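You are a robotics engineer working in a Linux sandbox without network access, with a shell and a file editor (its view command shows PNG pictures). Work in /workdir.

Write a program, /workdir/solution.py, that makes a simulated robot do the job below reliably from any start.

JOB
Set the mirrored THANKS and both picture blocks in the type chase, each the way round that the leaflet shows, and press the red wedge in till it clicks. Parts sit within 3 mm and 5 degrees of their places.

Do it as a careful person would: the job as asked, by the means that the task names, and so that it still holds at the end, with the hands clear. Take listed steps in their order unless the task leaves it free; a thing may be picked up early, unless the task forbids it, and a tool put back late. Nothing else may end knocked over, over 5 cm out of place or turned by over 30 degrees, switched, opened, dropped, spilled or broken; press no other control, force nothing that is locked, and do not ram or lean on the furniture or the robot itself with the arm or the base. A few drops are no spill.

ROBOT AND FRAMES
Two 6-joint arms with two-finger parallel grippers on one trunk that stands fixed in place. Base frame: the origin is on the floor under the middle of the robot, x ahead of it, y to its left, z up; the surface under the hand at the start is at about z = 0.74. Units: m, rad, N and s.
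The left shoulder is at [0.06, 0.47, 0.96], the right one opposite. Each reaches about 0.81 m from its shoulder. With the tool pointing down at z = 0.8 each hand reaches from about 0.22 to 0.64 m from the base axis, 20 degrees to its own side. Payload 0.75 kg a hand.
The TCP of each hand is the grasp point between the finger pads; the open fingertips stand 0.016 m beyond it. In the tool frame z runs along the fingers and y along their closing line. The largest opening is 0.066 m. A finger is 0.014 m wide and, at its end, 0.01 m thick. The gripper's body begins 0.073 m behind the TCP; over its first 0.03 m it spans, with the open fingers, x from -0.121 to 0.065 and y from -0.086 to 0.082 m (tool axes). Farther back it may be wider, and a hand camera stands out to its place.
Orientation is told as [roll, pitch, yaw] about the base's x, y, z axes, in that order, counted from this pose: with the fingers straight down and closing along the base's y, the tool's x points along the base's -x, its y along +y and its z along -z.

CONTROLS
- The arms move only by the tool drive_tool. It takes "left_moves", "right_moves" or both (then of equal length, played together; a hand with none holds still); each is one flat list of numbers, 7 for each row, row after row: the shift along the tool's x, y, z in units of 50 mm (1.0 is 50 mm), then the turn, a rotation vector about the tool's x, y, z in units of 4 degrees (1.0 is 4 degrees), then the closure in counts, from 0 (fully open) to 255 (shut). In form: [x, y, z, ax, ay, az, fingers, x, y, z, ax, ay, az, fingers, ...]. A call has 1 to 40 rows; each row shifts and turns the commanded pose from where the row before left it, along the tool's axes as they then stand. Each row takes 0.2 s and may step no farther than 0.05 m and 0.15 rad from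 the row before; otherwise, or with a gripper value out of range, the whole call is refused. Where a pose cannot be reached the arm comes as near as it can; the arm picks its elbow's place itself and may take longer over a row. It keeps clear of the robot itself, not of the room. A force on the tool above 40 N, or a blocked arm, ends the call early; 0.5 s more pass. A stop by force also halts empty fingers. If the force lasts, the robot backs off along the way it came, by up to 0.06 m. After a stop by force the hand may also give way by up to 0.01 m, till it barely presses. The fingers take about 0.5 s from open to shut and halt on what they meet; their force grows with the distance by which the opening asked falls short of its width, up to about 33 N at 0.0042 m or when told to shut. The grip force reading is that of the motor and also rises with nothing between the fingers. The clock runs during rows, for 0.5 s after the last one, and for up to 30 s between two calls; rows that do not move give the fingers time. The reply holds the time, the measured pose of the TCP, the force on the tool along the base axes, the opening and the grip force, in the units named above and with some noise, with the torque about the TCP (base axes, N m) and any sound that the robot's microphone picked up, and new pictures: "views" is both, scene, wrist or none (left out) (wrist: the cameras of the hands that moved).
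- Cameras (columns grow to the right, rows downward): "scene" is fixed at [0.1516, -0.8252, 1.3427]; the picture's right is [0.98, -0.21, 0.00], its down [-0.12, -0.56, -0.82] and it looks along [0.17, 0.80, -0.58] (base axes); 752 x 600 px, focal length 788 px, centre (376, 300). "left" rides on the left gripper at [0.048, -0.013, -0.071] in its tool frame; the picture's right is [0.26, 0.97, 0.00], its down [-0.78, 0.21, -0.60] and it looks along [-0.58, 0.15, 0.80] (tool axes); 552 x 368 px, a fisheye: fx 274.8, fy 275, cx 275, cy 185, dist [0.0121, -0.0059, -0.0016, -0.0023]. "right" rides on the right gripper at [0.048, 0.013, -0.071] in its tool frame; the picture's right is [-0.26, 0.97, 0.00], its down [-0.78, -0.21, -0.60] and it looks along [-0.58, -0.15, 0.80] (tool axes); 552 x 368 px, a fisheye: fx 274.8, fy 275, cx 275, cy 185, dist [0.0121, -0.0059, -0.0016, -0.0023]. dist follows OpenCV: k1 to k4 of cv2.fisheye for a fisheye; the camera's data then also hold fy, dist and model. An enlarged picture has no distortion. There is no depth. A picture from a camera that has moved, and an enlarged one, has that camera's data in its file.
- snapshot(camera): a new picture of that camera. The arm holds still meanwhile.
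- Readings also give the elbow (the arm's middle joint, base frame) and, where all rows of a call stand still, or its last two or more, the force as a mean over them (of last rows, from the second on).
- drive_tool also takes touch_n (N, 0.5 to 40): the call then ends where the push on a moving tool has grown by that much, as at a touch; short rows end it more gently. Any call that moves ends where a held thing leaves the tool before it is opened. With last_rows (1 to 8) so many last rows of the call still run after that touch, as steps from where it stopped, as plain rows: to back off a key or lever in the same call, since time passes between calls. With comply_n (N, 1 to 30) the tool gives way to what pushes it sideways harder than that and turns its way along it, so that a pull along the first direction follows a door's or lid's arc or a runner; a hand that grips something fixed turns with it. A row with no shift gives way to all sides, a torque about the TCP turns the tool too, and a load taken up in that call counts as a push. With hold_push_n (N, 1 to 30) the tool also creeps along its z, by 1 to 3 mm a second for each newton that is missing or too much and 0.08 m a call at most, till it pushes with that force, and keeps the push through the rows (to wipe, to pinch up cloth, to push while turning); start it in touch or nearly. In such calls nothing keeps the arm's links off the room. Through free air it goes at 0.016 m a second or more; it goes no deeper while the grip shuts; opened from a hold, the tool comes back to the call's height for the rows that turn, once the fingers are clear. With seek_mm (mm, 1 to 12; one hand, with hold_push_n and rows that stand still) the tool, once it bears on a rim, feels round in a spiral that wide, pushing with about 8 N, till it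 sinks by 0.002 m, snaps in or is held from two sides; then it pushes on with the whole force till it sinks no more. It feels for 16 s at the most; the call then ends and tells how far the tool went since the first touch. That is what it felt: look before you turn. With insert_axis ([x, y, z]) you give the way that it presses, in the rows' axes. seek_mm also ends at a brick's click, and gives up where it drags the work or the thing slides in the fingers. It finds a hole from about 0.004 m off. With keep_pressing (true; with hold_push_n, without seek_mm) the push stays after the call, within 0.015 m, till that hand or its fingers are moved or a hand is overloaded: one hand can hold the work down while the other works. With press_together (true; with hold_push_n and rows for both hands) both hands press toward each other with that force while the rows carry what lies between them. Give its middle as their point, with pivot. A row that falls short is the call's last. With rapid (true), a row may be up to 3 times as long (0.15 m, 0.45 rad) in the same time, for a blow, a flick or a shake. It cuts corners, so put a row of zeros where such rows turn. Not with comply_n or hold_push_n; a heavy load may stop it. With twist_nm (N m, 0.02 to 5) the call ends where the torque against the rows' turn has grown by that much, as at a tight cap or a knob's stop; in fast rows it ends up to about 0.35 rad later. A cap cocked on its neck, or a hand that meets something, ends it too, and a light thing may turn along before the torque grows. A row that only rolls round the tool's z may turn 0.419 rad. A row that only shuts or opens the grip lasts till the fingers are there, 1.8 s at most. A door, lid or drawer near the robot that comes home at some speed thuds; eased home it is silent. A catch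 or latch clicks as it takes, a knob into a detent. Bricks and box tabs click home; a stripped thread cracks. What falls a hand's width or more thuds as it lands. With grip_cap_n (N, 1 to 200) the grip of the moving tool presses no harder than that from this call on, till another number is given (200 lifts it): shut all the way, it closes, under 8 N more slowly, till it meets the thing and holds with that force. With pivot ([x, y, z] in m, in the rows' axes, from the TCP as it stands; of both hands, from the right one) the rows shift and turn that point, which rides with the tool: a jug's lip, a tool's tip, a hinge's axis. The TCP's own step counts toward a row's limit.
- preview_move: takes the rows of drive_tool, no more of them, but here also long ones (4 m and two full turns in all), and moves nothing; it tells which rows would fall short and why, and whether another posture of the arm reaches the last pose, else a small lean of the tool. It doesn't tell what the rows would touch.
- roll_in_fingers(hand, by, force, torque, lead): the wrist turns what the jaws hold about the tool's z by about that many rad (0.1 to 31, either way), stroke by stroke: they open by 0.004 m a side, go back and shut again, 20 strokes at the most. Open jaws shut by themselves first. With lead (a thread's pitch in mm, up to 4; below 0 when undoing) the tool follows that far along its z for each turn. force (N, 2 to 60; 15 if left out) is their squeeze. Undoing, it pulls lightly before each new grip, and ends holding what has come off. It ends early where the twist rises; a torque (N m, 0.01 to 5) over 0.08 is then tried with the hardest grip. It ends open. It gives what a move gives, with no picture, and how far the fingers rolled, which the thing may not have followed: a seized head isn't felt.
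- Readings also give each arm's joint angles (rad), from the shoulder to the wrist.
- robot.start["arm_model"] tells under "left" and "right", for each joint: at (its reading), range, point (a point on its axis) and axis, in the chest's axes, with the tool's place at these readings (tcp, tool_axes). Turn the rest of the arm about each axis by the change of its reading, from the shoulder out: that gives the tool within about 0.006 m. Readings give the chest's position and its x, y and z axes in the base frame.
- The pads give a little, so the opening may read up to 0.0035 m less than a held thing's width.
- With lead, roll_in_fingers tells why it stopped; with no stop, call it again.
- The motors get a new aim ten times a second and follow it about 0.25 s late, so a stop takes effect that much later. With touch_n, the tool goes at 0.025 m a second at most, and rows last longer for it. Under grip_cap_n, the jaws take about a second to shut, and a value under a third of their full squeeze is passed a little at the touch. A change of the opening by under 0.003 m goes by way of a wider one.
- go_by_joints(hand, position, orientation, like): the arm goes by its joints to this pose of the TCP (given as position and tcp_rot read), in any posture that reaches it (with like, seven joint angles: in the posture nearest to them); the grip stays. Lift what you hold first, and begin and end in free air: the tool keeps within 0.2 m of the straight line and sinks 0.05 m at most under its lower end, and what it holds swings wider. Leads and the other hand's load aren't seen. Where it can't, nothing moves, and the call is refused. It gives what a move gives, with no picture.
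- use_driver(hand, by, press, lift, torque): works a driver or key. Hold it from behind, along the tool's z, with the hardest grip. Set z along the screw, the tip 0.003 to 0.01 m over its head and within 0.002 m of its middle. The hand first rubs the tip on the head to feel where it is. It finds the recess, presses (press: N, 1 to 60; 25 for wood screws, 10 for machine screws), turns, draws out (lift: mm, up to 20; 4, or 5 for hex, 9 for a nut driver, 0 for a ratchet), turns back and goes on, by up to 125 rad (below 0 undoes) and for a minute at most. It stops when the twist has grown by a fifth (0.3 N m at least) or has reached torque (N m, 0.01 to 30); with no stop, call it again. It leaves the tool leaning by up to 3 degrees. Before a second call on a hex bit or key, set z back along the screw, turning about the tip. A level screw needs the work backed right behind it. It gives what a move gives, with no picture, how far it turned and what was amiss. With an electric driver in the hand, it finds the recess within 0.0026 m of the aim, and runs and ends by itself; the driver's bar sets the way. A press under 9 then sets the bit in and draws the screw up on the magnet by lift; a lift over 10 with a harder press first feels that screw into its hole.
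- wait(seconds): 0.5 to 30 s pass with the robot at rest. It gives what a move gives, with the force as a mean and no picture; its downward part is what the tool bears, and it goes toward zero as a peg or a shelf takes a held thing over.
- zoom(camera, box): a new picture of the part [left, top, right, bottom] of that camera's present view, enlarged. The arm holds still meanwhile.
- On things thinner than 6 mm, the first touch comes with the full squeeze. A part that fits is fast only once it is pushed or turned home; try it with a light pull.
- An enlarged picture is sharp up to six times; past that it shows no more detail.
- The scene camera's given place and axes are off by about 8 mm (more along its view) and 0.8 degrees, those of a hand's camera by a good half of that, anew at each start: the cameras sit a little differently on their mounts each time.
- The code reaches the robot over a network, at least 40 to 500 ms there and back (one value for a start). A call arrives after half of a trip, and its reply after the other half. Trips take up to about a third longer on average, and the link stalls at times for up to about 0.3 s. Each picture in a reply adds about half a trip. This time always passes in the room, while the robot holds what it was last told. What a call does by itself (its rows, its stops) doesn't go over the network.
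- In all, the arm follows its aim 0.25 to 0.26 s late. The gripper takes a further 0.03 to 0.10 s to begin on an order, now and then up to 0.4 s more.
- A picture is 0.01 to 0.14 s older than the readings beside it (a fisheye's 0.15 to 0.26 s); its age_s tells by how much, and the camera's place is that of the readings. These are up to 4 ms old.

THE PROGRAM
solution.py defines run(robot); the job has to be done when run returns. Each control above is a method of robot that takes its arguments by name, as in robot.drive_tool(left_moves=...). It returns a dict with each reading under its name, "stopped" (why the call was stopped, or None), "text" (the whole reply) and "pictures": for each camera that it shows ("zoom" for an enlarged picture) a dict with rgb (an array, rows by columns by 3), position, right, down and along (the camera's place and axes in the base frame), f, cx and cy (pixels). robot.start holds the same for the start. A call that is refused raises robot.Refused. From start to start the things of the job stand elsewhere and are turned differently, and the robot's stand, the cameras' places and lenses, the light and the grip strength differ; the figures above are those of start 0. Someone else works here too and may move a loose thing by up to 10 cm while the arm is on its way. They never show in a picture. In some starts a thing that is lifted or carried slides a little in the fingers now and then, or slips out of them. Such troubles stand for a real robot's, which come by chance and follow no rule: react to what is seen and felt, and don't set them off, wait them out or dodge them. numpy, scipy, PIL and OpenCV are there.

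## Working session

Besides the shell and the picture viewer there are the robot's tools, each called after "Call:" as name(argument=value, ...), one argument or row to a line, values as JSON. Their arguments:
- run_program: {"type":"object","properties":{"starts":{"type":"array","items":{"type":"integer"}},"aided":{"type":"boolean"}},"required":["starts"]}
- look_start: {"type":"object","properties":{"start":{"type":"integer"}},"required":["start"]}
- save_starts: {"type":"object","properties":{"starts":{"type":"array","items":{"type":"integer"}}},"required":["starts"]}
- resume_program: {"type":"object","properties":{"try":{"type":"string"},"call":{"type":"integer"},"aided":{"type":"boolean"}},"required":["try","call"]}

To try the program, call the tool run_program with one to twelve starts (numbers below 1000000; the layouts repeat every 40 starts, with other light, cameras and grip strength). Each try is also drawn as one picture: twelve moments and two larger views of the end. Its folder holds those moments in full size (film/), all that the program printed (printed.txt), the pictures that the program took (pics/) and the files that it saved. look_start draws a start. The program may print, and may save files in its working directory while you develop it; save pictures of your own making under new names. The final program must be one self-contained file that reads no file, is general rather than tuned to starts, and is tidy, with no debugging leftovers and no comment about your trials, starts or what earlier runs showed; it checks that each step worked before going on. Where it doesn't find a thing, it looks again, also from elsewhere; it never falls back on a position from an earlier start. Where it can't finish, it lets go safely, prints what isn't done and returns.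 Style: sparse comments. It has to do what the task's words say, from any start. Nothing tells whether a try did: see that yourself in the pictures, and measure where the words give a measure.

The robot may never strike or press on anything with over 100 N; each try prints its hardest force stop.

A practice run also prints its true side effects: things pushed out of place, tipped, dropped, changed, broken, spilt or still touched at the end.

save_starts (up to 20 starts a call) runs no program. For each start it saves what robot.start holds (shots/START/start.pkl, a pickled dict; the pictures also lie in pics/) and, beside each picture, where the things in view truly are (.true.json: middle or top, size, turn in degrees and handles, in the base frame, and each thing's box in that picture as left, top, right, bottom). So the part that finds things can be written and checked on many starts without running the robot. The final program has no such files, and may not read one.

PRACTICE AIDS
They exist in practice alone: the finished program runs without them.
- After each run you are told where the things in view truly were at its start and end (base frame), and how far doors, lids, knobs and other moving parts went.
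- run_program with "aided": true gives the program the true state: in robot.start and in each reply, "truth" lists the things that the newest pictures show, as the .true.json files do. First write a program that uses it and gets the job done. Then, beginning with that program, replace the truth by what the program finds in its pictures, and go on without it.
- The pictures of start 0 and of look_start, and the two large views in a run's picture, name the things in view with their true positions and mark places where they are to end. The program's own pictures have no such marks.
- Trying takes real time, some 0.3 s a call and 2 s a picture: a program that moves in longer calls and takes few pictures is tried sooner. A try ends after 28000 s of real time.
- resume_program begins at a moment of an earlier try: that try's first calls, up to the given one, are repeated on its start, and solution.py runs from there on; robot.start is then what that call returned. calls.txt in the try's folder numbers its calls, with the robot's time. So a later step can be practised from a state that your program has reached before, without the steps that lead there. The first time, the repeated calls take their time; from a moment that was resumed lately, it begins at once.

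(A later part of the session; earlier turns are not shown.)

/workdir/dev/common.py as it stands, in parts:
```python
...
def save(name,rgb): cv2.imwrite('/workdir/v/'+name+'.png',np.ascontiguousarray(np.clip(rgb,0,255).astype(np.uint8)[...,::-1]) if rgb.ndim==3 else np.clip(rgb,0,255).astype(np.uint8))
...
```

```bash
cd /workdir; cat dev/src/d_room.py dev/src/f_planning.py
```

```text
# ---------------------------------------------------------------- the room

CELL, TALLEST, TIGHTEST, LEAFLET_LEAN = 5.0, 270.0, -16.0, 22 * DEG
STAND_FRONT, STAND_HEIGHT = 175.0, 95.0
CELLS = grid(np.arange(100, 900, CELL), np.arange(-750, 750, CELL), TABLE_Z)
# Balls (x, y, z, radius) in the tool's frame that cover the fingers, then the hand and its cameras.
FINGER_BALLS = np.array([(0, 24, 8, 8), (0, -24, 8, 8), (-3, 32, -20, 17), (-3, -32, -20, 17)], float)
HAND_BALLS = np.array([(x, side * y, z, radius) for side in (1, -1) for x, y, z, radius in (
    (-5, 42, -54, 22), (-12, 72, -84, 15), (12, 72, -84, 15), (0, 38, -88, 28), (52, 13, -76, 15),
    (-96, 8, -112, 28))] + [(-55, 0, -122, 18), (0, 0, -120, 40), (0, 0, -165, 42), (0, 0, -200, 50)], float)


def look_up(table, points):
    places = np.moveaxis((points - CELLS[0, 0]) / CELL, -1, 0)[:table.ndim]
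    return map_coordinates(table, places.reshape(table.ndim, -1), order=1, mode='nearest').reshape(places.shape[1:])


def distance_to(things, points):
    """How far points are from the nearest of these things, each taken as a box; below 0 inside."""
    least = np.full(points.shape[:-1], 500.0)
    for name, pose in things.items():
        low, high = SHAPES[name].bounds
        beyond = abs(apply(inv(pose), points) - (low + high) / 2) - (high - low) / 2
        least = np.minimum(least, norm(np.maximum(beyond, 0), axis=-1) + np.minimum(beyond.max(-1), 0))
    return least


def footprint(name, poses):
    """Points all over the ground that an upright thing covers, at half the chase's height."""
    low, high = SHAPES[name].bounds
    xs, ys = (np.linspace(a, b, int((b - a) / 7) + 2) for a, b in zip(low[:2], high[:2]))
    return apply(poses, grid(xs, ys, CHASE_SIZE[2] / 2).reshape(-1, 3))


def gap(name, poses, things):
    return distance_to(things, footprint(name, poses)).min(-1)


def apart(tools, others):
    """How far the hand's farthest-moving part is from one pose to another."""
    return norm(apply(tools - others, HAND_BALLS[:, :3]), axis=-1).max(-1)


def opened(mask, radius):
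    """The part of a mask that discs of this radius can fill."""
    return mask & (distance_transform_edt(distance_transform_edt(mask) <= radius) <= radius + 0.5)


def spots(views, known):
    """Middle and radius of each small unknown thing on the table or the chase, also close to a large one."""
    layout = shift(*CELLS[0, 0]) @ shift(z=14), CELL / 2, np.multiply(CELLS.shape[:2], 2)
    parts = {name: pose for name, pose in known.items() if name != 'chase'}
    masks = [view.blue() | view.silhouettes(parts, 3) | view.silhouettes(known, 3) & ~view.warm() for view in views]
    free = np.sum([view.warp(mask, *layout) for view, mask in zip(views, masks)], axis=0)
    seen = np.sum([view.warp(np.ones(view.rgb.shape[:2], np.uint8), *layout) for view in views], axis=0)
    other = free <= 0.35 * seen
    count, labels = cv2.connectedComponents(opened(other & ~opened(other, 12), 1.5).astype(np.uint8))
    for label in range(1, count):
        points = np.argwhere((labels == label) & (seen > 0)) * CELL / 2 + CELLS[0, 0, :2]
        if len(points) > 30:
            centre, radius = cv2.minEnclosingCircle(points.astype(np.float32))
            if radius < 80 and abs(centre[1]) < 560:
                yield np.array(centre), radius


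def leaflet_feet(ends):
    """Middle, normal and length of the long straight rows of points at which the leaning leaflets end the table."""
    ends = ends[np.argsort(ends[:, 1])]
    while len(ends):
        runs = []
        for angle in np.arange(-30, 30) * DEG:
            outward = np.array([np.cos(angle), np.sin(angle)])
            for level in np.unique((ends @ outward / 3).round()) * 3:
                near = np.flatnonzero(abs(ends @ outward - level) < 6)
                run = max(np.split(near, np.flatnonzero(np.diff(ends[near, 1]) > 45) + 1), key=len)
                runs.append((len(run) - np.std(ends[run] @ outward), run, outward))
        _, run, outward = max(runs, key=lambda entry: entry[0])
        if len(run) * CELL < 200:
            return
        middle = (ends[run[0]] + ends[run[-1]]) / 2
        yield middle + outward * np.mean((ends[run] - middle) @ outward), outward, 2 * norm(ends[run[0]] - middle)
        ends = np.delete(ends, run, axis=0)


class Room:
    """Where the table is free, and how high whatever else stands on it may be."""

    def __init__(self):
        self.unreached = []
        self.set(np.full(CELLS.shape[:2], TALLEST), np.zeros(CELLS.shape[:2], bool))

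    def set(self, heights, table):
        self.heights, self.inland = heights, distance_transform_edt(table) * CELL
        levels = np.arange(0, TALLEST + 130, CELL, np.float32)
        beside = np.square([CELL * cv2.distanceTransform(np.uint8(heights <= z), cv2.DIST_L2, 0) for z in levels])
        outside = np.sqrt(np.dstack([(beside + (levels[:, None, None] - z) ** 2).min(0) for z in levels]))
        inside = np.dstack([CELL * cv2.distanceTransform(np.uint8(heights > z), cv2.DIST_L2, 0) for z in levels])
        self.space = np.where(outside > 0, outside - CELL / 2, CELL / 2 - np.minimum(inside, 25))

    def carve(self, views, things):
        """Space is free wherever a camera saw the table, or a thing of the job, through it."""
        heights = np.full(CELLS.shape[:2], TALLEST)
        for view in views:
            free = view.blue() | view.silhouettes(things, 6)
            for z in np.arange(0, TALLEST, 10):
                seen = view.warp(free, shift(*CELLS[0, 0]) @ shift(z=z), CELL, heights.shape) > 0
                heights[seen] = np.minimum(heights[seen], z)
        table = heights == 0
        hull = cv2.convexHull(np.argwhere(table)[:, ::-1].astype(np.int32))
        depth = cv2.fillConvexPoly(np.zeros(table.shape, np.uint8), hull, 1).cumsum(0)
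        shown = np.any([view.inside(view.pixels(CELLS)) for view in views], axis=0)
        heights[(depth <= np.where(shown, 3, 12)) & (depth[-1] > 20)] = 0
        heights[CELLS[..., 0] < STAND_FRONT] = STAND_HEIGHT
        heights[norm(abs(CELLS[..., :2]) - SHOULDER[:2], axis=-1) < 90] = TALLEST
        beyond = np.pad(table, ((0, 8), (0, 0)))
        ends = table & ~np.any([beyond[k:k + len(table)] for k in range(1, 9)], axis=0)
        wall = CELLS[int(np.percentile(ends.argmax(0), 93)), 0, 0]
        for foot, outward, span in leaflet_feet(CELLS[ends & (CELLS[..., 0] < wall - 60), :2]):
            behind = (CELLS[..., :2] - foot) @ outward
            within = (behind > 0) & (abs((CELLS[..., :2] - foot) @ (-outward[1], outward[0])) < span / 2 + CELL)
            heights[within] = np.minimum(behind[within] / np.tan(LEAFLET_LEAN), TALLEST)
        heights[CELLS[..., 0] > wall] = np.inf
        self.set(heights, table)

    def clearance(self, tools):
        """The least distance from the hand to anything that isn't part of the job."""
        balls = np.r_[FINGER_BALLS, HAND_BALLS]
        centres = apply(tools, balls[:, :3])
        above = (centres[..., 2] - balls[:, 3] - TABLE_Z - GLYPH_Z)[..., len(FINGER_BALLS):]
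        return np.minimum((look_up(self.space, centres) - balls[:, 3]).min(-1), np.minimum(above, 1.6 * above).min(-1))

    def barred(self, tools):
        """Whether the hand would be about where it once failed to get."""
        return np.any([apart(tools, tool) < 50 for tool in self.unreached], axis=0)


# ---------------------------------------------------------------- planning

ORDER = [*LETTERS, 'fern', 'daisy', 'wedge']
HOVER, ALLOWANCE = 36.0, 11.0
TILTS = np.array([-55, -45, -35, -25, -12, 0, 10, 18, 26, 33, 39, 44]) * DEG
SKEWS = np.r_[0, np.outer((18, 22, 27, 33, 42), (-1, 1)).ravel()] * DEG
RELAY_COST = 1.2
# Places (x, y, width) at which the chase can be gripped.
BARS = ((-20, -49.7, 16.5), (-10, 0, 20.8), (-10, 50.8, 14.4), (45, 50.8, 14.4))

Grasp = namedtuple('Grasp', 'arm pose width quarter tilt')
Move = namedtuple('Move', 'cost name grasp twist to')


def pinch(x, y, z, quarter, tilt):
    """The tool's pose in a thing's frame, with the fingertips' lower corners at this point."""
    return shift(x, y, z + 5 * abs(np.sin(tilt))) @ turn(z=quarter * 90 * DEG) @ DOWN @ turn(y=tilt) @ shift(z=-TIP)


def grip_point(name, quarter, tilt):
    """Parts of the row are held off their middles where the fingers would catch on the letter before them."""
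    if name == 'wedge':
        return (3.0, 0, 6.5, 0)[quarter] * (abs(tilt) < 0.65), 0, 13.0
    return np.clip(11 * tilt, 0, 4.5) * (name in LETTERS and quarter == 2), 0, 11.5


def seat(name):
    """Where a part belongs in the chase."""
    x0, x1, y0, y1 = POCKETS.get(name, POCKETS['row'])
    if name in POCKETS:
        x = (x0 + x1) / 2
    elif name == 'wedge':
        x = x1 - SIZES[name][0] / 2 - 0.5
    else:
        x = x0 + sum(SIZES[letter][0] for letter in LETTERS[:LETTERS.index(name)]) + SIZES[name][0] / 2
    return shift(x, (y0 + y1) / 2, FLOOR_Z)


def ways_round(name):
    """The turns that leave a part looking the same."""
    return np.array([0, np.pi] if name in ('N', 'wedge') else [0])


def opening_for(grasp, twist):
    """How wide the fingers must be to pass a thing that they are to twist into the grasp."""
    closing = grasp.pose[:3, 1]
    square = min(abs(closing @ twist[:3, :3] @ closing), 1)
    return min((grasp.width + 20 * np.sqrt(1 - square ** 2)) / square + ALLOWANCE, 66)


def finger_points(opening):
    ends = np.array([finger_corners(side, opening) for side in (1, -1)]).reshape(2, 2, 4, 3)
    rings = np.concatenate([ends[:, 0] + (ends[:, 1] - ends[:, 0]) * s / 75 for s in (0, 6, 12, 18, 26, 36)])
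    return np.concatenate([rings, (rings[:, :2] + rings[:, 2:]) / 2], axis=1).reshape(-1, 3)


class Planner(Scout):
    """Chooses hands and grasps, and where to set a part down when no one grasp will do."""

    def __init__(self, robot):
        super().__init__(robot)
        self.setbacks, self.mishaps, self.stopovers, self.pulls = defaultdict(Counter), Counter(), [], 0

    def grasps(self, name):
        return [Grasp(arm, pinch(*grip_point(name, quarter, tilt), quarter, tilt), width, quarter, tilt)
                for quarter, width in enumerate(SIZES[name][1::-1] * 2) if width < 55
                for arm in self.arms for tilt in TILTS]

    def grasps_all_round(self, name):
        """Grasps for turning a part over: along each of its axes, from any side, and of no use at its seat."""
        low, high = SHAPES[name].bounds
        axes = turn(np.array([0, 0, 0, 0, 90, -90]) * DEG, 0, np.array([0, 90, 180, 270, 0, 0]) * DEG)
        widths = abs(axes[:, :3, 1]) @ (high - low - (0, 0, 1))
        tilts = np.add.outer((0, 90, 180, 270), (0, 20, 37, 53, 70)).ravel() * DEG
        axes = shift(*(low + high) / 2) @ axes
        return [Grasp(arm, axes[k] @ turn(y=tilt) @ shift(z=1 - TIP), widths[k], 5 + 2 * k, tilt)
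                for k in np.flatnonzero(widths < 55) for arm in self.arms for tilt in tilts]

    def strain(self, grasps, poses):
        """How awkward each grasp is with the thing at each pose, for the joints and for the room."""
        costs = np.full((len(grasps), len(poses)), np.inf)
        for row, grasp in zip(costs, grasps):
            heights = poses[:, 2] @ grasp.pose
            tips = heights @ (0, 0, TIP, 1) - 5 * abs(heights[:, 0])
            fit = np.flatnonzero((heights[:, 2] < -0.5) & (abs(heights[:, 1]) < 0.6) & (tips > TABLE_Z + 1))
            if len(fit):
                tools = shift(z=[[0], [HOVER]]) @ poses[fit] @ grasp.pose
                margin = grasp.arm.margin(grasp.arm.joints_for(tools)).min(0)
                fit, tools, margin = fit[margin > 0.05], tools[:, margin > 0.05], margin[margin > 0.05]
                clearance = self.room.clearance(tools).min(0)
                cost = 0.6 * np.maximum(1.25 - margin / 0.2, 0) ** 2 + np.maximum(1 - clearance / 18, 0) ** 2
                cost += 0.4 * (np.arcsin(heights[fit, 0]) / 0.6 - 0.15) ** 2 + np.maximum(2 - clearance, 0) / 3
                row[fit] = np.where(clearance > TIGHTEST, cost + 3 * self.room.barred(tools[1]), np.inf)
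        return costs

    def pick_costs(self, name, grasps, twists):
        """What it costs to take a thing by each grasp, if the closing fingers have to twist it so."""
        poses, others = self.things[name] @ twists, self.others(name)
        costs = self.strain(grasps, poses)
        for row, grasp in zip(costs, grasps):
            for k in np.flatnonzero(row < np.inf):
                tool = poses[k] @ grasp.pose
                points = apply(tool, finger_points(opening_for(grasp, twists[k])))
                hand = distance_to(others, apply(tool, HAND_BALLS[:, :3])) - HAND_BALLS[:, 3]
                room = min(distance_to(others, points).min(), hand.min())
                row[k] += 2 * max(1 - room / 4, 0) ** 2 + 0.4 * self.setbacks[name][grasp.arm, grasp.quarter] ** 2
                if points[:, 2].min() < TABLE_Z + 0.5 or name == 'chase' and room < 0:
                    row[k] = np.inf
        return costs

    def seat_costs(self, name, grasps, chases):
        costs = self.strain(grasps, chases @ seat(name))
        unfit = np.array([grasp.quarter % 2 == 1 or grasp.tilt < -15 * DEG for grasp in grasps])
        for row, grasp in zip(costs, grasps):
            row += (grasp.tilt > 35 * DEG) + 0.3 * self.mishaps[name, grasp.arm, grasp.quarter, grasp.tilt]
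        if name not in POCKETS:
            overhang = np.array([grasp.tilt * (grasp.quarter - 1) for grasp in grasps])
            costs += (2 if name == 'wedge' else 0.5) * np.maximum(overhang - 0.2, 0)[:, None]
        return np.where(unfit[:, None], np.inf, 1.5 * costs)

    def free_places(self, name, avoid, turns):
        """Poses on the table with room round them for a part and the fingers, and what each costs."""
        cells = CELLS[::7, ::7].reshape(-1, 3)
        room = np.minimum(distance_to(avoid, cells + (0, 0, 8)), look_up(self.room.inland, cells))
        room = np.minimum(room, distance_to(self.others(name), cells + (0, 0, 8)))
        room -= norm(SIZES[name][:2]) / 2
        keep = (room > 10) & (abs(cells[:, 1]) < 330) & (cells[:, 0] < 600)
        frames = flat(cells[keep, :1], cells[keep, 1:2], np.arange(12) * 30 * DEG).reshape(-1, 1, 4, 4)
        poses = (frames @ stances(name, turns)).reshape(-1, 4, 4)
        crowding = np.maximum(1 - room[keep] / 30, 0) + abs(cells[keep, 1]) / 2000
        crowding += sum(norm(cells[keep, :2] - place, axis=1) < 40 for part, place in self.stopovers if part == name)
        return poses, np.repeat(crowding, 12 * len(turns)) + 1 - poses[:, 2, 2]

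    def plan(self, name, avoid=None):
        """The first move of the best way to a part's seat; with a place to avoid, a move out of that."""
        pose = self.things[name]
        upright = pose[2, 2] > 0.93
        grasps = self.grasps(name) + ([] if upright else self.grasps_all_round(name))
        twists = inv(pose) @ np.array([*spun(name, squared(name, pose), SKEWS), *[pose] * (not upright)])
        twisting = np.tile([15 * norm(offset(twist)[3:]) ** 2 for twist in twists], (len(grasps), 1))
        # Fingers that close nearly along a diagonal jam on its corners instead of turning the part.
        diagonals = np.arctan([[np.prod(SIZES[name][:2]) / grasp.width ** 2] for grasp in grasps])
        twisting[:, :len(SKEWS)] += np.maximum(abs(SKEWS) - diagonals + 14 * DEG, 0) / DEG
        twists = (twists @ turn(z=ways_round(name))[:, None]).reshape(-1, 4, 4)
        picks = self.pick_costs(name, grasps, twists) + np.tile(twisting, len(ways_round(name)))
        twists, picks = twists[picks.argmin(1)], picks.min(1)
        seats = self.seat_costs(name, grasps, (avoid or self.things)['chase'][None])[:, 0]
        best = (picks + seats).argmin()
        move = Move(np.inf if avoid else picks[best] + seats[best], name, grasps[best], twists[best], None)
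        extra = RELAY_COST * (2 if name == 'wedge' else 1)
        places, crowding = self.free_places(name, avoid or {}, FACES[:1] if upright else FACES)
        if len(places) and move.cost > extra + seats.min():
            costs, onward = self.strain(grasps, places), seats
            for _ in range(3):
                rest = (costs + onward[:, None]).min(0) + crowding + extra
                onward = np.minimum(seats, (costs + rest).min(1))
            totals = picks[:, None] + costs + rest + norm((places - pose)[:, :2, 3], axis=1) / 2000
            best, place = np.unravel_index(totals.argmin(), totals.shape)
            if totals.min() < move.cost:
                move = Move(totals.min(), name, grasps[best], twists[best], places[place])
        return move

    def plan_pull(self, names, home):
        """A move that brings the chase's empty seats within easy reach, and the parts in its way; or None."""
        chase = self.things['chase']
        steps = grid(np.arange(-132, 45, 11.0), np.arange(-132, 133, 11.0), 0).reshape(-1, 3)
        steps = steps[np.argsort(norm(steps, axis=1))]
        chases = shift(*steps.T) @ chase

        def trouble(poses):
            return sum(np.minimum(self.seat_costs(name, self.grasps(name), poses).min(0), 30) for name in names)

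        staying = trouble(chases[:1])[0]
        if staying < 0.3 * len(names) + 1 or self.pulls == 4:
            return None, []
        grasps = [Grasp(arm, pinch(x, y, FLOOR_Z + 3, quarter, tilt), width, quarter, tilt) for x, y, width in BARS
                  for arm in self.arms for quarter in (0, 2) for tilt in TILTS]
        pulls = self.pick_costs('chase', grasps, UPRIGHT[None]) + self.strain(grasps, chases) / 3
        pulls += abs(np.cross([chase[:3, :3] @ apply(grasp.pose, (0, 0, TIP)) for grasp in grasps],
                              steps[:, None])[..., 2].T) / 3000
        astray = norm((chases - home)[:, :2, 3], axis=1)
        totals = trouble(chases) + pulls.min(0) / 2 + 1 + astray / 100 + 4 * (astray > 45)
        totals[look_up(self.room.inland, footprint('chase', chases)).min(-1) < 4] = np.inf
        swept = shift(*(steps.T[..., None] * (0.33, 0.66, 1))) @ chase
        blocking = {name: gap('chase', swept, {name: self.things[name]}).min(-1) < 4
                    for name in names if name in self.things}
        totals += RELAY_COST * sum(blocking.values())
        best = totals.argmin()
        if best == 0 or totals[best] > staying:
            return None, []
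        move = Move(totals[best], 'chase', grasps[pulls[:, best].argmin()], UPRIGHT, chases[best])
        return move, [name for name, blocks in blocking.items() if blocks[best]]
```

```bash
cd /workdir; python -c "
from PIL import Image
a=[Image.open('runs/044_start176/film/'+f) for f in ('00_540s.png','01_569s.png')]
w,h=a[0].size
im=Image.new('RGB',(2*w,h))
for i,x in enumerate(a): im.paste(x,(i*w,0))
im.save('v/m.png'); print(im.size)"
```

```text
(1280, 400)
```

View /workdir/v/m.png

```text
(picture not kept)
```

```bash
cd /workdir; cat dev/src/c_arm.py dev/src/e_looking.py
```

```text
# ---------------------------------------------------------------- one arm

LOWEST = np.array([-3.0, -1.75, 0.45, -3.0, 0.25, -2.98])
HIGHEST = np.array([3.0, 1.19, 2.9, 3.0, 2.15, 2.98])
DEAD_BAND = np.array([5.5, 12.0, 5.8, 1.6, 1.4, 4.2]) / 1000
TRIM_LIMIT = np.array([8, 12, 15, 15, 20, 15]) / 1000
COMPLIANCE, WEIGHT = np.array([12.5, 3.6, 3.6, 3.6, 3.6, 3.6]) * 1e-6, 10.3
TIPS_ON_TCP = shift(x=2.5)
SHOULDER, ELBOW = np.array([60.0, 470.0, 960.0]), (59.55, 300.0)
FOREARM, HAND = 300.0, 199.7


def reading(reply, hand):
    pose = shift(*np.multiply(reply[hand + '_position'], 1000))
    pose[:3, :3] = Rotation.from_euler('xyz', reply[hand + '_tcp_rot']).as_matrix()
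    return pose @ DOWN


def told_camera(picture):
    pose = shift(*np.multiply(picture['position'], 1000))
    pose[:3, :3] = Rotation.from_matrix(np.transpose([picture[k] for k in ('right', 'down', 'along')])).as_matrix()
    return pose


def closure_for(opening):
    return float(np.clip(255 * (1 - opening / 66.1), 0, 255))


class Arm:
    """An arm with what has been learnt of its joints' offsets and of its camera's seat."""

    def __init__(self, robot, hand, sounds):
        self.robot, self.hand, self.sounds = robot, hand, sounds
        self.side = 1 if hand == 'right' else -1
        self.shoulder = SHOULDER * (1, -self.side, 1)
        self.lens = robot.start['pictures'][hand]
        self.told_mount = inv(reading(robot.start, hand)) @ told_camera(self.lens)
        self.mount = inv(TIPS_ON_TCP) @ self.told_mount
        self.errors, self.reading_bias = np.zeros(12), np.eye(4)
        self.heading, self.trim = np.zeros(6), np.zeros(6)
        self.closure, self.parked = 0.0, False
        self.load, self.held = None, None
        self.read(robot.start)
        self.guess_aim()

    def forward(self, q):
        s, q = self.side, np.moveaxis(q, -1, 0)
        return (shift(*self.shoulder) @ turn(z=s * q[0]) @ turn(y=q[1]) @ shift(ELBOW[0], 0, ELBOW[1])
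                @ turn(y=q[2]) @ shift(z=FOREARM) @ turn(z=s * q[3]) @ turn(y=q[4]) @ turn(z=s * q[5])
                @ shift(z=HAND))

    def inverse(self, pose):
        x, y, z = np.moveaxis(apply(pose, (0, 0, -HAND)) - self.shoulder, -1, 0)
        upper, crook, s = np.hypot(*ELBOW), np.arctan2(*ELBOW), self.side
        bend = np.arccos(np.clip((x * x + y * y + z * z - upper ** 2 - FOREARM ** 2) / (2 * upper * FOREARM), -1, 1))
        swing = np.arctan2(y, x)
        lift = np.arctan2(np.hypot(x, y), z) - np.arctan2(FOREARM * np.sin(bend), upper + FOREARM * np.cos(bend))
        rest = turn(y=-lift - bend) @ turn(z=-swing) @ pose
        return np.stack([s * swing, lift - crook, bend + crook, s * np.arctan2(rest[..., 1, 2], rest[..., 0, 2]),
                         np.arccos(np.clip(rest[..., 2, 2], -1, 1)),
                         s * np.arctan2(rest[..., 2, 1], -rest[..., 2, 0])], -1)

    def tool_at(self, q):
        return shift(*self.errors[9:]) @ self.forward(q + self.errors[:6]) @ TIPS_ON_TCP

    def camera_at(self, q):
        return self.tool_at(q) @ shift(z=TIP) @ turn(*self.errors[6:9]) @ shift(z=-TIP) @ self.mount

    def joints_for(self, tool):
        return self.inverse(shift(*-self.errors[9:]) @ tool @ inv(TIPS_ON_TCP)) - self.errors[:6]

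    def margin(self, q):
        """How far the nearest joint is from the end of its useful range."""
        return np.minimum(q - LOWEST, HIGHEST - q).min(-1)

    def jacobian(self, q, point=(0, 0, 0)):
        places = apply(self.tool_at(q + 1e-5 * np.eye(7, 6)), point)
        return (places[:6] - places[6]).T / 1e-5

    @property
    def tool(self):
        return self.tool_at(self.q)

    @property
    def part(self):
        return self.tool @ self.held

    def read(self, reply):
        self.q = self.inverse(reading(reply, self.hand) @ self.reading_bias)
        self.opening = reply[self.hand + '_grip_width'] * 1000
        self.reply = reply

    def guess_aim(self):
        """At the start and after a stop, the commanded pose is only known from the arm's sag."""
        self.aim, self.adrift = self.q + COMPLIANCE * WEIGHT * self.jacobian(self.q)[2], True

    def call(self, control, **arguments):
        try:
            reply = getattr(self.robot, control)(**arguments)
        except self.robot.Refused as refusal:
            self.adrift = True
            raise Trouble(f'{control} was refused: {refusal}')
        self.sounds += re.findall('snap|click|pop', str(reply.get('heard')))
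        return reply

    def play(self, aims, closure=None, rest=1, **options):
        """Sends the commanded pose through these joint angles."""
        self.closure = self.closure if closure is None else closure
        rows, last, ahead = [], self.aim, list(aims)[::-1]
        while ahead:
            step = offset(inv(self.forward(last)) @ self.forward(ahead[-1]))
            if norm(step[:3]) > 40 or max(norm(step[3:]), *abs(ahead[-1] - last)) > 0.14:
                ahead.append((last + ahead[-1]) / 2)
            else:
                last = ahead.pop()
                rows.append(([*step[:3] / 50, *step[3:] / (4 * DEG), self.closure], last))
        rows += [([0] * 6 + [self.closure], last)] * rest
        for first in range(0, len(rows), 40):
            batch = rows[first:first + 40]
            moves = [float(value) for row, _ in batch for value in row]
            self.read(self.call('drive_tool', **{self.hand + '_moves': moves}, **options))
            self.aim = batch[-1][1]
            if self.reply['stopped'] or 'out of reach' in self.reply['text']:
                self.guess_aim()
                if 'left the tool' in str(self.reply['stopped']):
                    raise Trouble(f'the {self.load or "load"} slipped out of the fingers')
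                raise Blocked(f'the {self.hand} arm was held up')

    def follow(self, path, push=0.0, drag=(0, 0), **options):
        """Takes the joints along a path, allowing for their sag and friction; push (down) and drag (level) in N."""
        aims, last, force = [], self.q, np.array([*drag, WEIGHT - push])
        for q in path:
            self.heading = np.clip(self.heading + (q - last) / 5e-4, -1, 1)
            aims.append(q + COMPLIANCE * (force @ self.jacobian(q)) + self.heading * DEAD_BAND + self.trim)
            last = q
        self.play(aims, **options)
        if not push:
            self.trim = np.clip(self.trim + 0.4 * (last - self.q), -TRIM_LIMIT, TRIM_LIMIT)

    def go(self, goal, step=4.0, **options):
        """Takes the hand straight to a pose, by this many mm a row."""
        tool = self.tool
        count = int(norm(goal[:3, 3] - tool[:3, 3]) / step) + 1
        self.follow(self.joints_for(np.array([blend(tool, goal, (k + 1) / count) for k in range(count)])), **options)

    def reach(self, goal, **options):
        """Goes to a pose in free air, and tries again as long as it is well off."""
        for _ in range(3):
            miss = offset(shift(z=-TIP) @ inv(goal) @ self.tool @ shift(z=TIP))
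            if norm(miss[:3]) > 2.2 or norm(miss[3:]) > 0.04:
                self.go(goal, **options)

    def relax(self):
        """Takes the strain off the joints, so that the hand doesn't spring aside when it lets go."""
        self.heading, self.trim = np.zeros(6), np.zeros(6)
        self.follow([self.q], push=1.0)

    def glide(self, start, end):
        """Joint angles that take the hand straight from one posture to another."""
        first, last = self.forward(start), self.forward(end)
        count = int(max(norm(last[:3, 3] - first[:3, 3]) / 25, abs(end - start).max() / 0.1)) + 1
        shares = np.linspace(0, 1, count + 1)[1:]
        poses = first + shares[:, None, None] * (last - first)
        poses[:, :3, 2] = unit(poses[:, :3, 2])
        path = self.inverse(poses)
        path[:, 5] = start[5] + shares * (end[5] - start[5])
        return path

    def take_over(self):
        """A short move by the joints, up and from full stretch also inward, that makes the commanded pose known."""
        here = reading(self.reply, self.hand)
        poses = shift(*np.outer(unit((self.shoulder - here[:3, 3])[:2]), (0, 20, 50)), 15) @ here
        for pose in poses[self.inverse(poses)[:, 2] > LOWEST[2]]:
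            with suppress(Trouble):
                self.read(self.call('go_by_joints', hand=self.hand, position=(pose[:3, 3] / 1000).tolist(),
                                    orientation=Rotation.from_matrix((pose @ DOWN)[:3, :3]).as_euler('xyz').tolist(),
                                    like=self.reply[self.hand + '_joint angles']))
                self.aim, self.adrift = self.inverse(pose), bool(self.reply['stopped'])
                break

    def open_to(self, opening):
        self.play([], closure=closure_for(opening), rest=3)

    def zoom_on(self, point, half):
        """An enlarged picture that reaches this far to each side of a point."""
        return self.zoom(point + box(-half, half, -half, half, 0, 0) @ self.camera_at(self.q)[:3, :3].T)

    def zoom(self, points):
        """An enlarged picture that covers these points as far as the camera sees them."""
        local = apply(inv(self.camera_at(self.q)), points)
        angle = np.arctan2(norm(local[:, :2], axis=1), local[:, 2])
        radius = angle * np.polyval([*self.lens['dist'][::-1], 1], angle ** 2) * self.lens['f']
        pixels = unit(local[:, :2]) * radius[:, None] + (self.lens['cx'], self.lens['cy'])
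        size = np.array(self.lens['rgb'].shape[1::-1])
        low, high = np.clip(pixels.min(0), 0, size), np.clip(pixels.max(0), 0, size)
        extent = np.clip(0.92 * (high - low), 92, size)
        low = np.clip((low + high - extent) / 2, 0, size - extent)
        picture = self.call('zoom', camera=self.hand, box=[int(v) for v in (*low, *(low + extent))])['pictures']['zoom']
        pose = told_camera(picture) @ inv(self.told_mount)
        self.reading_bias = blend(self.reading_bias, inv(reading(self.reply, self.hand)) @ pose, 0.1)
        self.q = self.inverse(pose)
        return View(picture, self.camera_at(self.q), self, self.q)

    def fingertips(self):
        """Where the open fingers show, against where the camera's seat has them."""
        view = self.zoom(apply(self.tool, box(-12, 14, -45, 45, 5, TIP + 4)))
        view.camera = self.mount
        ray = unit((0, 0, TIP) - view.eye)
        return best_fit(view.fit('tips', shift(*ray * depth), (8, 8, 8, 0.01, 0.01, 0.01), reach=10, anchor=np.eye(4))
                        for depth in range(-18, 19, 3))


def calibrate(sightings, chase):
    """Fits the arms' errors, and the chase's pose, to (arm, joints, chase as its camera saw it)."""
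    arms = list(dict.fromkeys(arm for arm, _, _ in sightings))
    doubt = np.array([0.01, 0.01, 0.015, 0.04, 0.04, 0.05, 0.008, 0.008, 0.008, 3, 3, 3])

    def misses(values):
        pose, found = flat(*values[:3]), []
        for arm, errors in zip(arms, values[4:].reshape(-1, 12)):
            arm.errors = errors + np.r_[np.zeros(11), values[3]]
            found.append(errors / doubt)
        for arm, q, seen in sightings:
            miss = offset(inv(pose) @ arm.camera_at(q) @ seen) / (0.6, 0.6, 0.8, 0.003, 0.003, 0.002)
            found.append(miss / (1 + miss @ miss / 25) ** 0.4)
        return np.concatenate(found + [values[3:4] / 20])

    start = np.r_[chase[:2, 3], yaw_of(chase), 0, np.zeros(12 * len(arms))]
    values = least_squares(misses, start, x_scale=np.r_[10, 10, 0.03, 5, np.tile(doubt, len(arms))]).x
    misses(values)
    return flat(*values[:3])


# ---------------------------------------------------------------- getting about and looking

SURVEY_Z = TABLE_Z + TALLEST + 60
SIDES = ((-0.45, 0.25), (-0.2, -0.5), (0.0, 0.5), (-0.6, -0.2))


class Scout:
    """Both arms, with what their cameras have found of the room and of the job's things."""

    def __init__(self, robot):
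        self.sounds = []
        self.arms = [Arm(robot, hand, self.sounds) for hand in ('right', 'left')]
        self.room, self.things, self.seated, self.views = Room(), {}, {}, []

    def others(self, *names):
        return {name: pose for name, pose in self.things.items() if name not in names}

    def scene(self, view):
        """All that is known to be before a view's camera."""
        arm, tool = view.arm, view.arm.tool_at(view.q)
        fingers = {side: tool @ shift(y=side * arm.opening / 2) for side in (1, -1)}
        return {**self.things, **fingers, **({arm.load: tool @ arm.held} if arm.load else {})}

    def route(self, arm, goal):
        """The shortest way to a posture that keeps clear; a load stays low and over the table."""
        ends, loaded = arm.tool_at(np.array([arm.q, goal])), bool(arm.load)
        lowest = apply(arm.held, SHAPES[arm.load].corners) if loaded else box(-5, 5, -35, 35, TIP, TIP)
        tight = self.room.clearance(ends) - 3
        floor = min(TABLE_Z + FLOOR_Z + GLYPH_Z + 8, apply(ends, lowest)[..., 2].min() - 1)
        ways = [[]]
        for share, back, lift in itertools.product((0.1, 0.5, 0.9), (0, 50, 100, 170), (0, 25, 70, 160, 300)):
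            place = ends[0, :3, 3] + share * (ends[1, :3, 3] - ends[0, :3, 3]) + (-back, 0, lift)
            if not loaded or look_up(self.room.inland, place) > 30:
                via = arm.joints_for(shift(*np.minimum(place, (np.inf, np.inf, SURVEY_Z))) @ DOWN)
                ways.append([np.r_[via[:5], roll] for roll in (arm.q[5], goal[5])])
        for step in itertools.product((-100, -50, 0, 50), (-60, 0, 60), (0, 40)):
            if not loaded or look_up(self.room.inland, ends[:, :3, 3] + step).min() > 30:
                ways.append(arm.joints_for(shift(*step) @ ends))
        ways.append(arm.joints_for(shift(z=np.maximum(SURVEY_Z - ends[:, 2, 3], 0)) @ ends))
        best = []
        for way in ways:
            stops = [arm.q, *way, goal]
            path = np.concatenate([arm.glide(*leg) for leg in zip(stops, stops[1:])])
            tools = arm.tool_at(path)
            need = np.minimum((tight + apart(tools[:, None], ends) / 3).min(1), np.clip(tight.min(), 10, 25))
            short = np.maximum([(need - self.room.clearance(tools)).max(), floor - apply(tools, lowest)[..., 2].min(),
                                500 * (0.02 - arm.margin(path[:-1]).min(initial=1))], 0).sum()
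            best.append((30 * short + len(path) + loaded * tools[:, 2, 3].max() / 3, path))
            if not len(way) and not short:
                break
        return min(best, key=lambda entry: entry[0])[1]

    def travel(self, arm, goal, **options):
        for other in self.arms:
            if other is not arm and not other.parked:
                self.park(other)
        arm.parked = False
        if arm.adrift:
            arm.take_over()
        arm.trim /= 2
        path = np.r_[[arm.q], self.route(arm, goal)]
        try:
            arm.follow(path[1:], rest=2, **options)
        except Blocked:
            self.room.unreached.append(arm.tool_at(goal))
            arm.follow(path[norm(path[1:] - arm.q, axis=1).argmin()::-1])
            raise

    def park(self, arm):
        if arm.adrift:
            arm.take_over()
        arm.follow(self.route(arm, arm.joints_for(shift(260, -470 * arm.side, SURVEY_Z) @ DOWN)))
        # A stop of the other arm also resets this one's commanded pose.
        arm.parked = arm.adrift = True

    def viewpoint(self, arm, point, distance, side, yaw=None):
        """A posture that shows a point from about this side, in the part of the picture that the fingers leave free."""
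        leans = np.arange(-0.75, 0.76, 0.15)
        yaws = np.arange(12) * 30 * DEG if yaw is None else yaw + np.array([-0.2, 0, 0.2])
        x, y, z, more = np.reshape(np.meshgrid(leans, leans, yaws, np.arange(0, 280, 35)), (4, -1))
        tools = turn(x, y) @ turn(z=z) @ DOWN
        seen = apply(arm.mount, unit(np.array([0, -0.42, 1])) * (distance + more[:, None]))
        tools[:, :3, 3] = point - np.einsum('ijk,ik->ij', tools[:, :3, :3], seen)
        postures = arm.joints_for(tools)
        sight = apply(tools, arm.mount[:3, 3]) - point
        cost = norm(unit(sight)[:, :2] - side, axis=1) + more / 300 + 0.08 * norm(postures - arm.q, axis=1)
        cramped = (self.room.clearance(tools) < 30) | (tools[:, 2, 3] < TABLE_Z + 70)
        cost[cramped | self.room.barred(tools) | (arm.margin(postures) < 0.08)] = np.inf
        if self.views:
            cost += look_up(self.room.space, point + np.linspace(0.2, 1, 9)[:, None, None] * sight).min(0) < 1
        return cost.min(), postures[cost.argmin()]

    def look(self, arms, point, distance, half, side, yaw=None):
        """Takes the best placed of these arms to view a point of the table."""
        point = np.array([*point[:2], TABLE_Z + 10])
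        choices = [(*self.viewpoint(arm, point, distance, side, yaw), arm) for arm in arms]
        cost, posture, arm = min(choices, key=lambda choice: choice[0] + 0.2 * choice[2].parked)
        if cost == np.inf:
            return None
        self.travel(arm, posture)
        return arm.zoom_on(point, half)

    def scan(self, arm, side=(-0.25, 0)):
        """Pictures of the arm's half of the table."""
        points = ((380, 480), (380, 290), (380, 90), (600, 90), (600, 290), (600, 480))
        views = [self.look([arm], (x, -y * arm.side), 380, 190, (side[0], -side[1] * arm.side), 0.27 * arm.side)
                 for x, y in points]
        return [view for view in views if view]

    def seat_camera(self, arm):
        """Measures where the camera sits relative to the fingers, with the table behind them."""
        fits = []
        for x, y in ((250, 200), (250, 60), (330, 130), (330, 300)):
            self.travel(arm, arm.joints_for(shift(x, -y * arm.side, SURVEY_Z - 20) @ DOWN))
            fits.append(arm.fingertips())
            if fits[-1].score > 0.72:
                break
        best = best_fit(fits)
        if best.score < 0.45:
            raise Trouble(f'the {arm.hand} camera does not make out its fingers')
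        arm.mount = inv(best.pose) @ arm.mount

    def find_chase(self, views):
        found = []
        for view in sorted(views, key=lambda view: abs(view.middle[1])):
            found += view.identify([('chase', UPRIGHT)], view.middle, 170)
            if best_quality(found) > 0.6:
                break
        if best_quality(found) < 0.3:
            raise Trouble('the chase is not in sight')
        return levelled(max(found, key=lambda one: one.quality).pose)

    def learn_arms(self, chase):
        """Views the chase from several sides with each hand, and so learns how the arms' readings err."""
        views, sightings = [], []
        for arm in self.arms:
            for yaw, x, y in ((-0.5, -0.1, -0.4), (0.2, -0.35, 0.3), (0.8, 0.1, -0.1), (1.4, -0.5, -0.1),
                              (2.2, -0.3, -0.45), (2.8, -0.2, 0.1)):
                view = self.look([arm], chase[:2, 3], 330, 135, (x, y * arm.side), yaw * arm.side)
                found = view.identify([('chase', UPRIGHT)], chase[:2, 3], 80) if view else []
                if best_quality(found) > 0.3:
                    views.append(view)
                    seen = view.fit('chase', found[0].pose, LOOSE, reach=1.5).pose
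                    sightings.append((arm, view.q, inv(view.camera) @ seen))
        if not sightings:
            raise Trouble('the chase is not where it was seen')
        chase = calibrate(sightings, chase)
        for arm in self.arms:
            misses = [norm((inv(chase) @ arm.camera_at(q) @ seen)[:3, 3]) for one, q, seen in sightings if one is arm]
            if np.sum(np.less(misses, 3)) < 4:
                raise Trouble(f'the {arm.hand} views of the chase do not agree')
        self.things['chase'] = chase
        return views

    @property
    def missing(self):
        return [name for name in SIZES if name not in self.things]

    def read_spot(self, views, centre, radius):
        """What the missing parts' looks make of a spot, from as many of the views as that takes."""
        guesses = [(name, UPRIGHT) for name in self.missing if SIZES[name][0] < 3 * radius]
        found = []
        for view in filter(None, views):
            found += view.identify(guesses, centre, max(8, radius - 12))
            if best_quality(found) > 0.55:
                break
        return found

    def take_in(self, found):
        for quality, name, pose, _ in sorted(found, key=lambda one: -one.quality):
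            if quality > 0.3 and name in self.missing and distance_to(self.things, middle_of(name, pose)) > 2:
                self.things[name] = levelled(pose)

    def find_parts(self, views):
        """Finds the missing parts in these views, then looks more closely at spots that are left over."""
        places, found = list(spots(views, self.things)), []
        for centre, radius in places:
            point = np.r_[centre, TABLE_Z]
            showing = [view for view in views if view.inside(view.pixels(point + box(-15, 15, -15, 15, 0, 20))).all()]
            showing.sort(key=lambda view: abs(unit(view.eye - point)[2] - 0.87))
            found.append(self.read_spot(showing[:3], centre, radius))
        self.take_in([one for entries in found for one in entries])
        for k in np.argsort([-best_quality(entries) for entries in found])[:14]:
            centre, radius = places[k]
            if self.missing and distance_to(self.things, np.r_[centre, TABLE_Z + 10]) > 3:
                closer = (self.look(self.arms, centre, 230, radius + 45, side) for side in SIDES[:2])
                self.take_in(self.read_spot(closer, centre, radius))

    def examine(self, lost, centre, radius):
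        """Views a spot from several sides: for any loose part face up, then for a lost one lying otherwise."""
        base = shift(z=10 * (distance_to({'chase': self.things['chase']}, np.r_[centre, TABLE_Z + 5]) < 0))
        views = [self.look(self.arms, centre, 170, radius + 45, side) for side in SIDES[:3]]
        views = [(view, self.scene(view)) for view in views if view]
        loose = [name for name in SIZES if name not in self.seated and SIZES[name][0] < 4 * radius]
        best = Find(0.27, None, None, None)
        for stage, (names, enough) in enumerate(((loose, 0.33), (lost, 0.55), (lost, 0.55), (lost, 1))):
            guesses = [(name, stance) for name in names for stance in base @ lies(name)[stage]]
            for view, scene in views[:2]:
                for one in view.identify(guesses, centre, max(12, radius - 10), scene=scene)[:4]:
                    if distance_to(self.others('chase'), middle_of(one.name, one.pose)) > 2:
                        seen = [other.recognise(one.name, one.pose, 8, [0], around) for other, around in views]
                        quality = np.mean([best_quality(found) for found in seen])
                        best = max(best, one._replace(quality=quality), key=lambda find: find.quality)
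            if best.quality > enough:
                break
        if best.name:
            self.things[best.name] = best.pose

    def find_lost(self, names, views, near):
        """Examines the spots that are new in these views, the nearest to a point first."""
        places = [place for place in spots(views, self.things) if look_up(self.room.inland, np.r_[place[0], 0]) > 0]
        for centre, radius in sorted(places, key=lambda place: norm(place[0] - near))[:4]:
            lost = [name for name in names if name in self.missing and SIZES[name][0] < 4 * radius]
            if lost and distance_to(self.others('chase'), np.r_[centre, TABLE_Z + 10]) > 3:
                self.examine(lost, centre, radius)

    def survey(self):
        """Learns the arms, finds the things and maps the room."""
        for arm in self.arms:
            self.park(arm)
        views = []
        for arm in self.arms:
            self.seat_camera(arm)
            views += self.scan(arm)
        views += self.learn_arms(self.find_chase(views))
        for view in views:
            view.camera = view.arm.camera_at(view.q)
        self.views = views
        self.room.carve(views, self.things)
        self.find_parts(views)
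        self.room.carve(views, self.things)
```

```bash
cd /workdir; ls runs/042_start176/film runs/043_start176/film; python -c "
from PIL import Image
import glob
fs=sorted(glob.glob('runs/042_start176/film/*.png')); fs=[fs[i] for i in (0,4,6,8,10,11)]+sorted(glob.glob('runs/043_start176/film/*.png'))[:3]
a=[Image.open(f).resize((480,300)) for f in fs]
im=Image.new('RGB',(3*480,900))
for i,x in enumerate(a): im.paste(x,(i%3*480,i//3*300))
im.save('v/m.png'); print(fs)"
```

```text
runs/042_start176/film:
00_0s.png
01_19s.png
02_46s.png
03_78s.png
04_115s.png
05_142s.png
06_211s.png
07_273s.png
08_340s.png
09_400s.png
10_493s.png
11_573s.png

runs/043_start176/film:
00_0s.png
01_24s.png
02_77s.png
03_114s.png
04_198s.png
05_270s.png
06_376s.png
07_465s.png
08_662s.png
09_830s.png
10_1099s.png
11_1195s.png
['runs/042_start176/film/00_0s.png', 'runs/042_start176/film/04_115s.png', 'runs/042_start176/film/06_211s.png', 'runs/042_start176/film/08_340s.png', 'runs/042_start176/film/10_493s.png', 'runs/042_start176/film/11_573s.png', 'runs/043_start176/film/00_0s.png', 'runs/043_start176/film/01_24s.png', 'runs/043_start176/film/02_77s.png']
```

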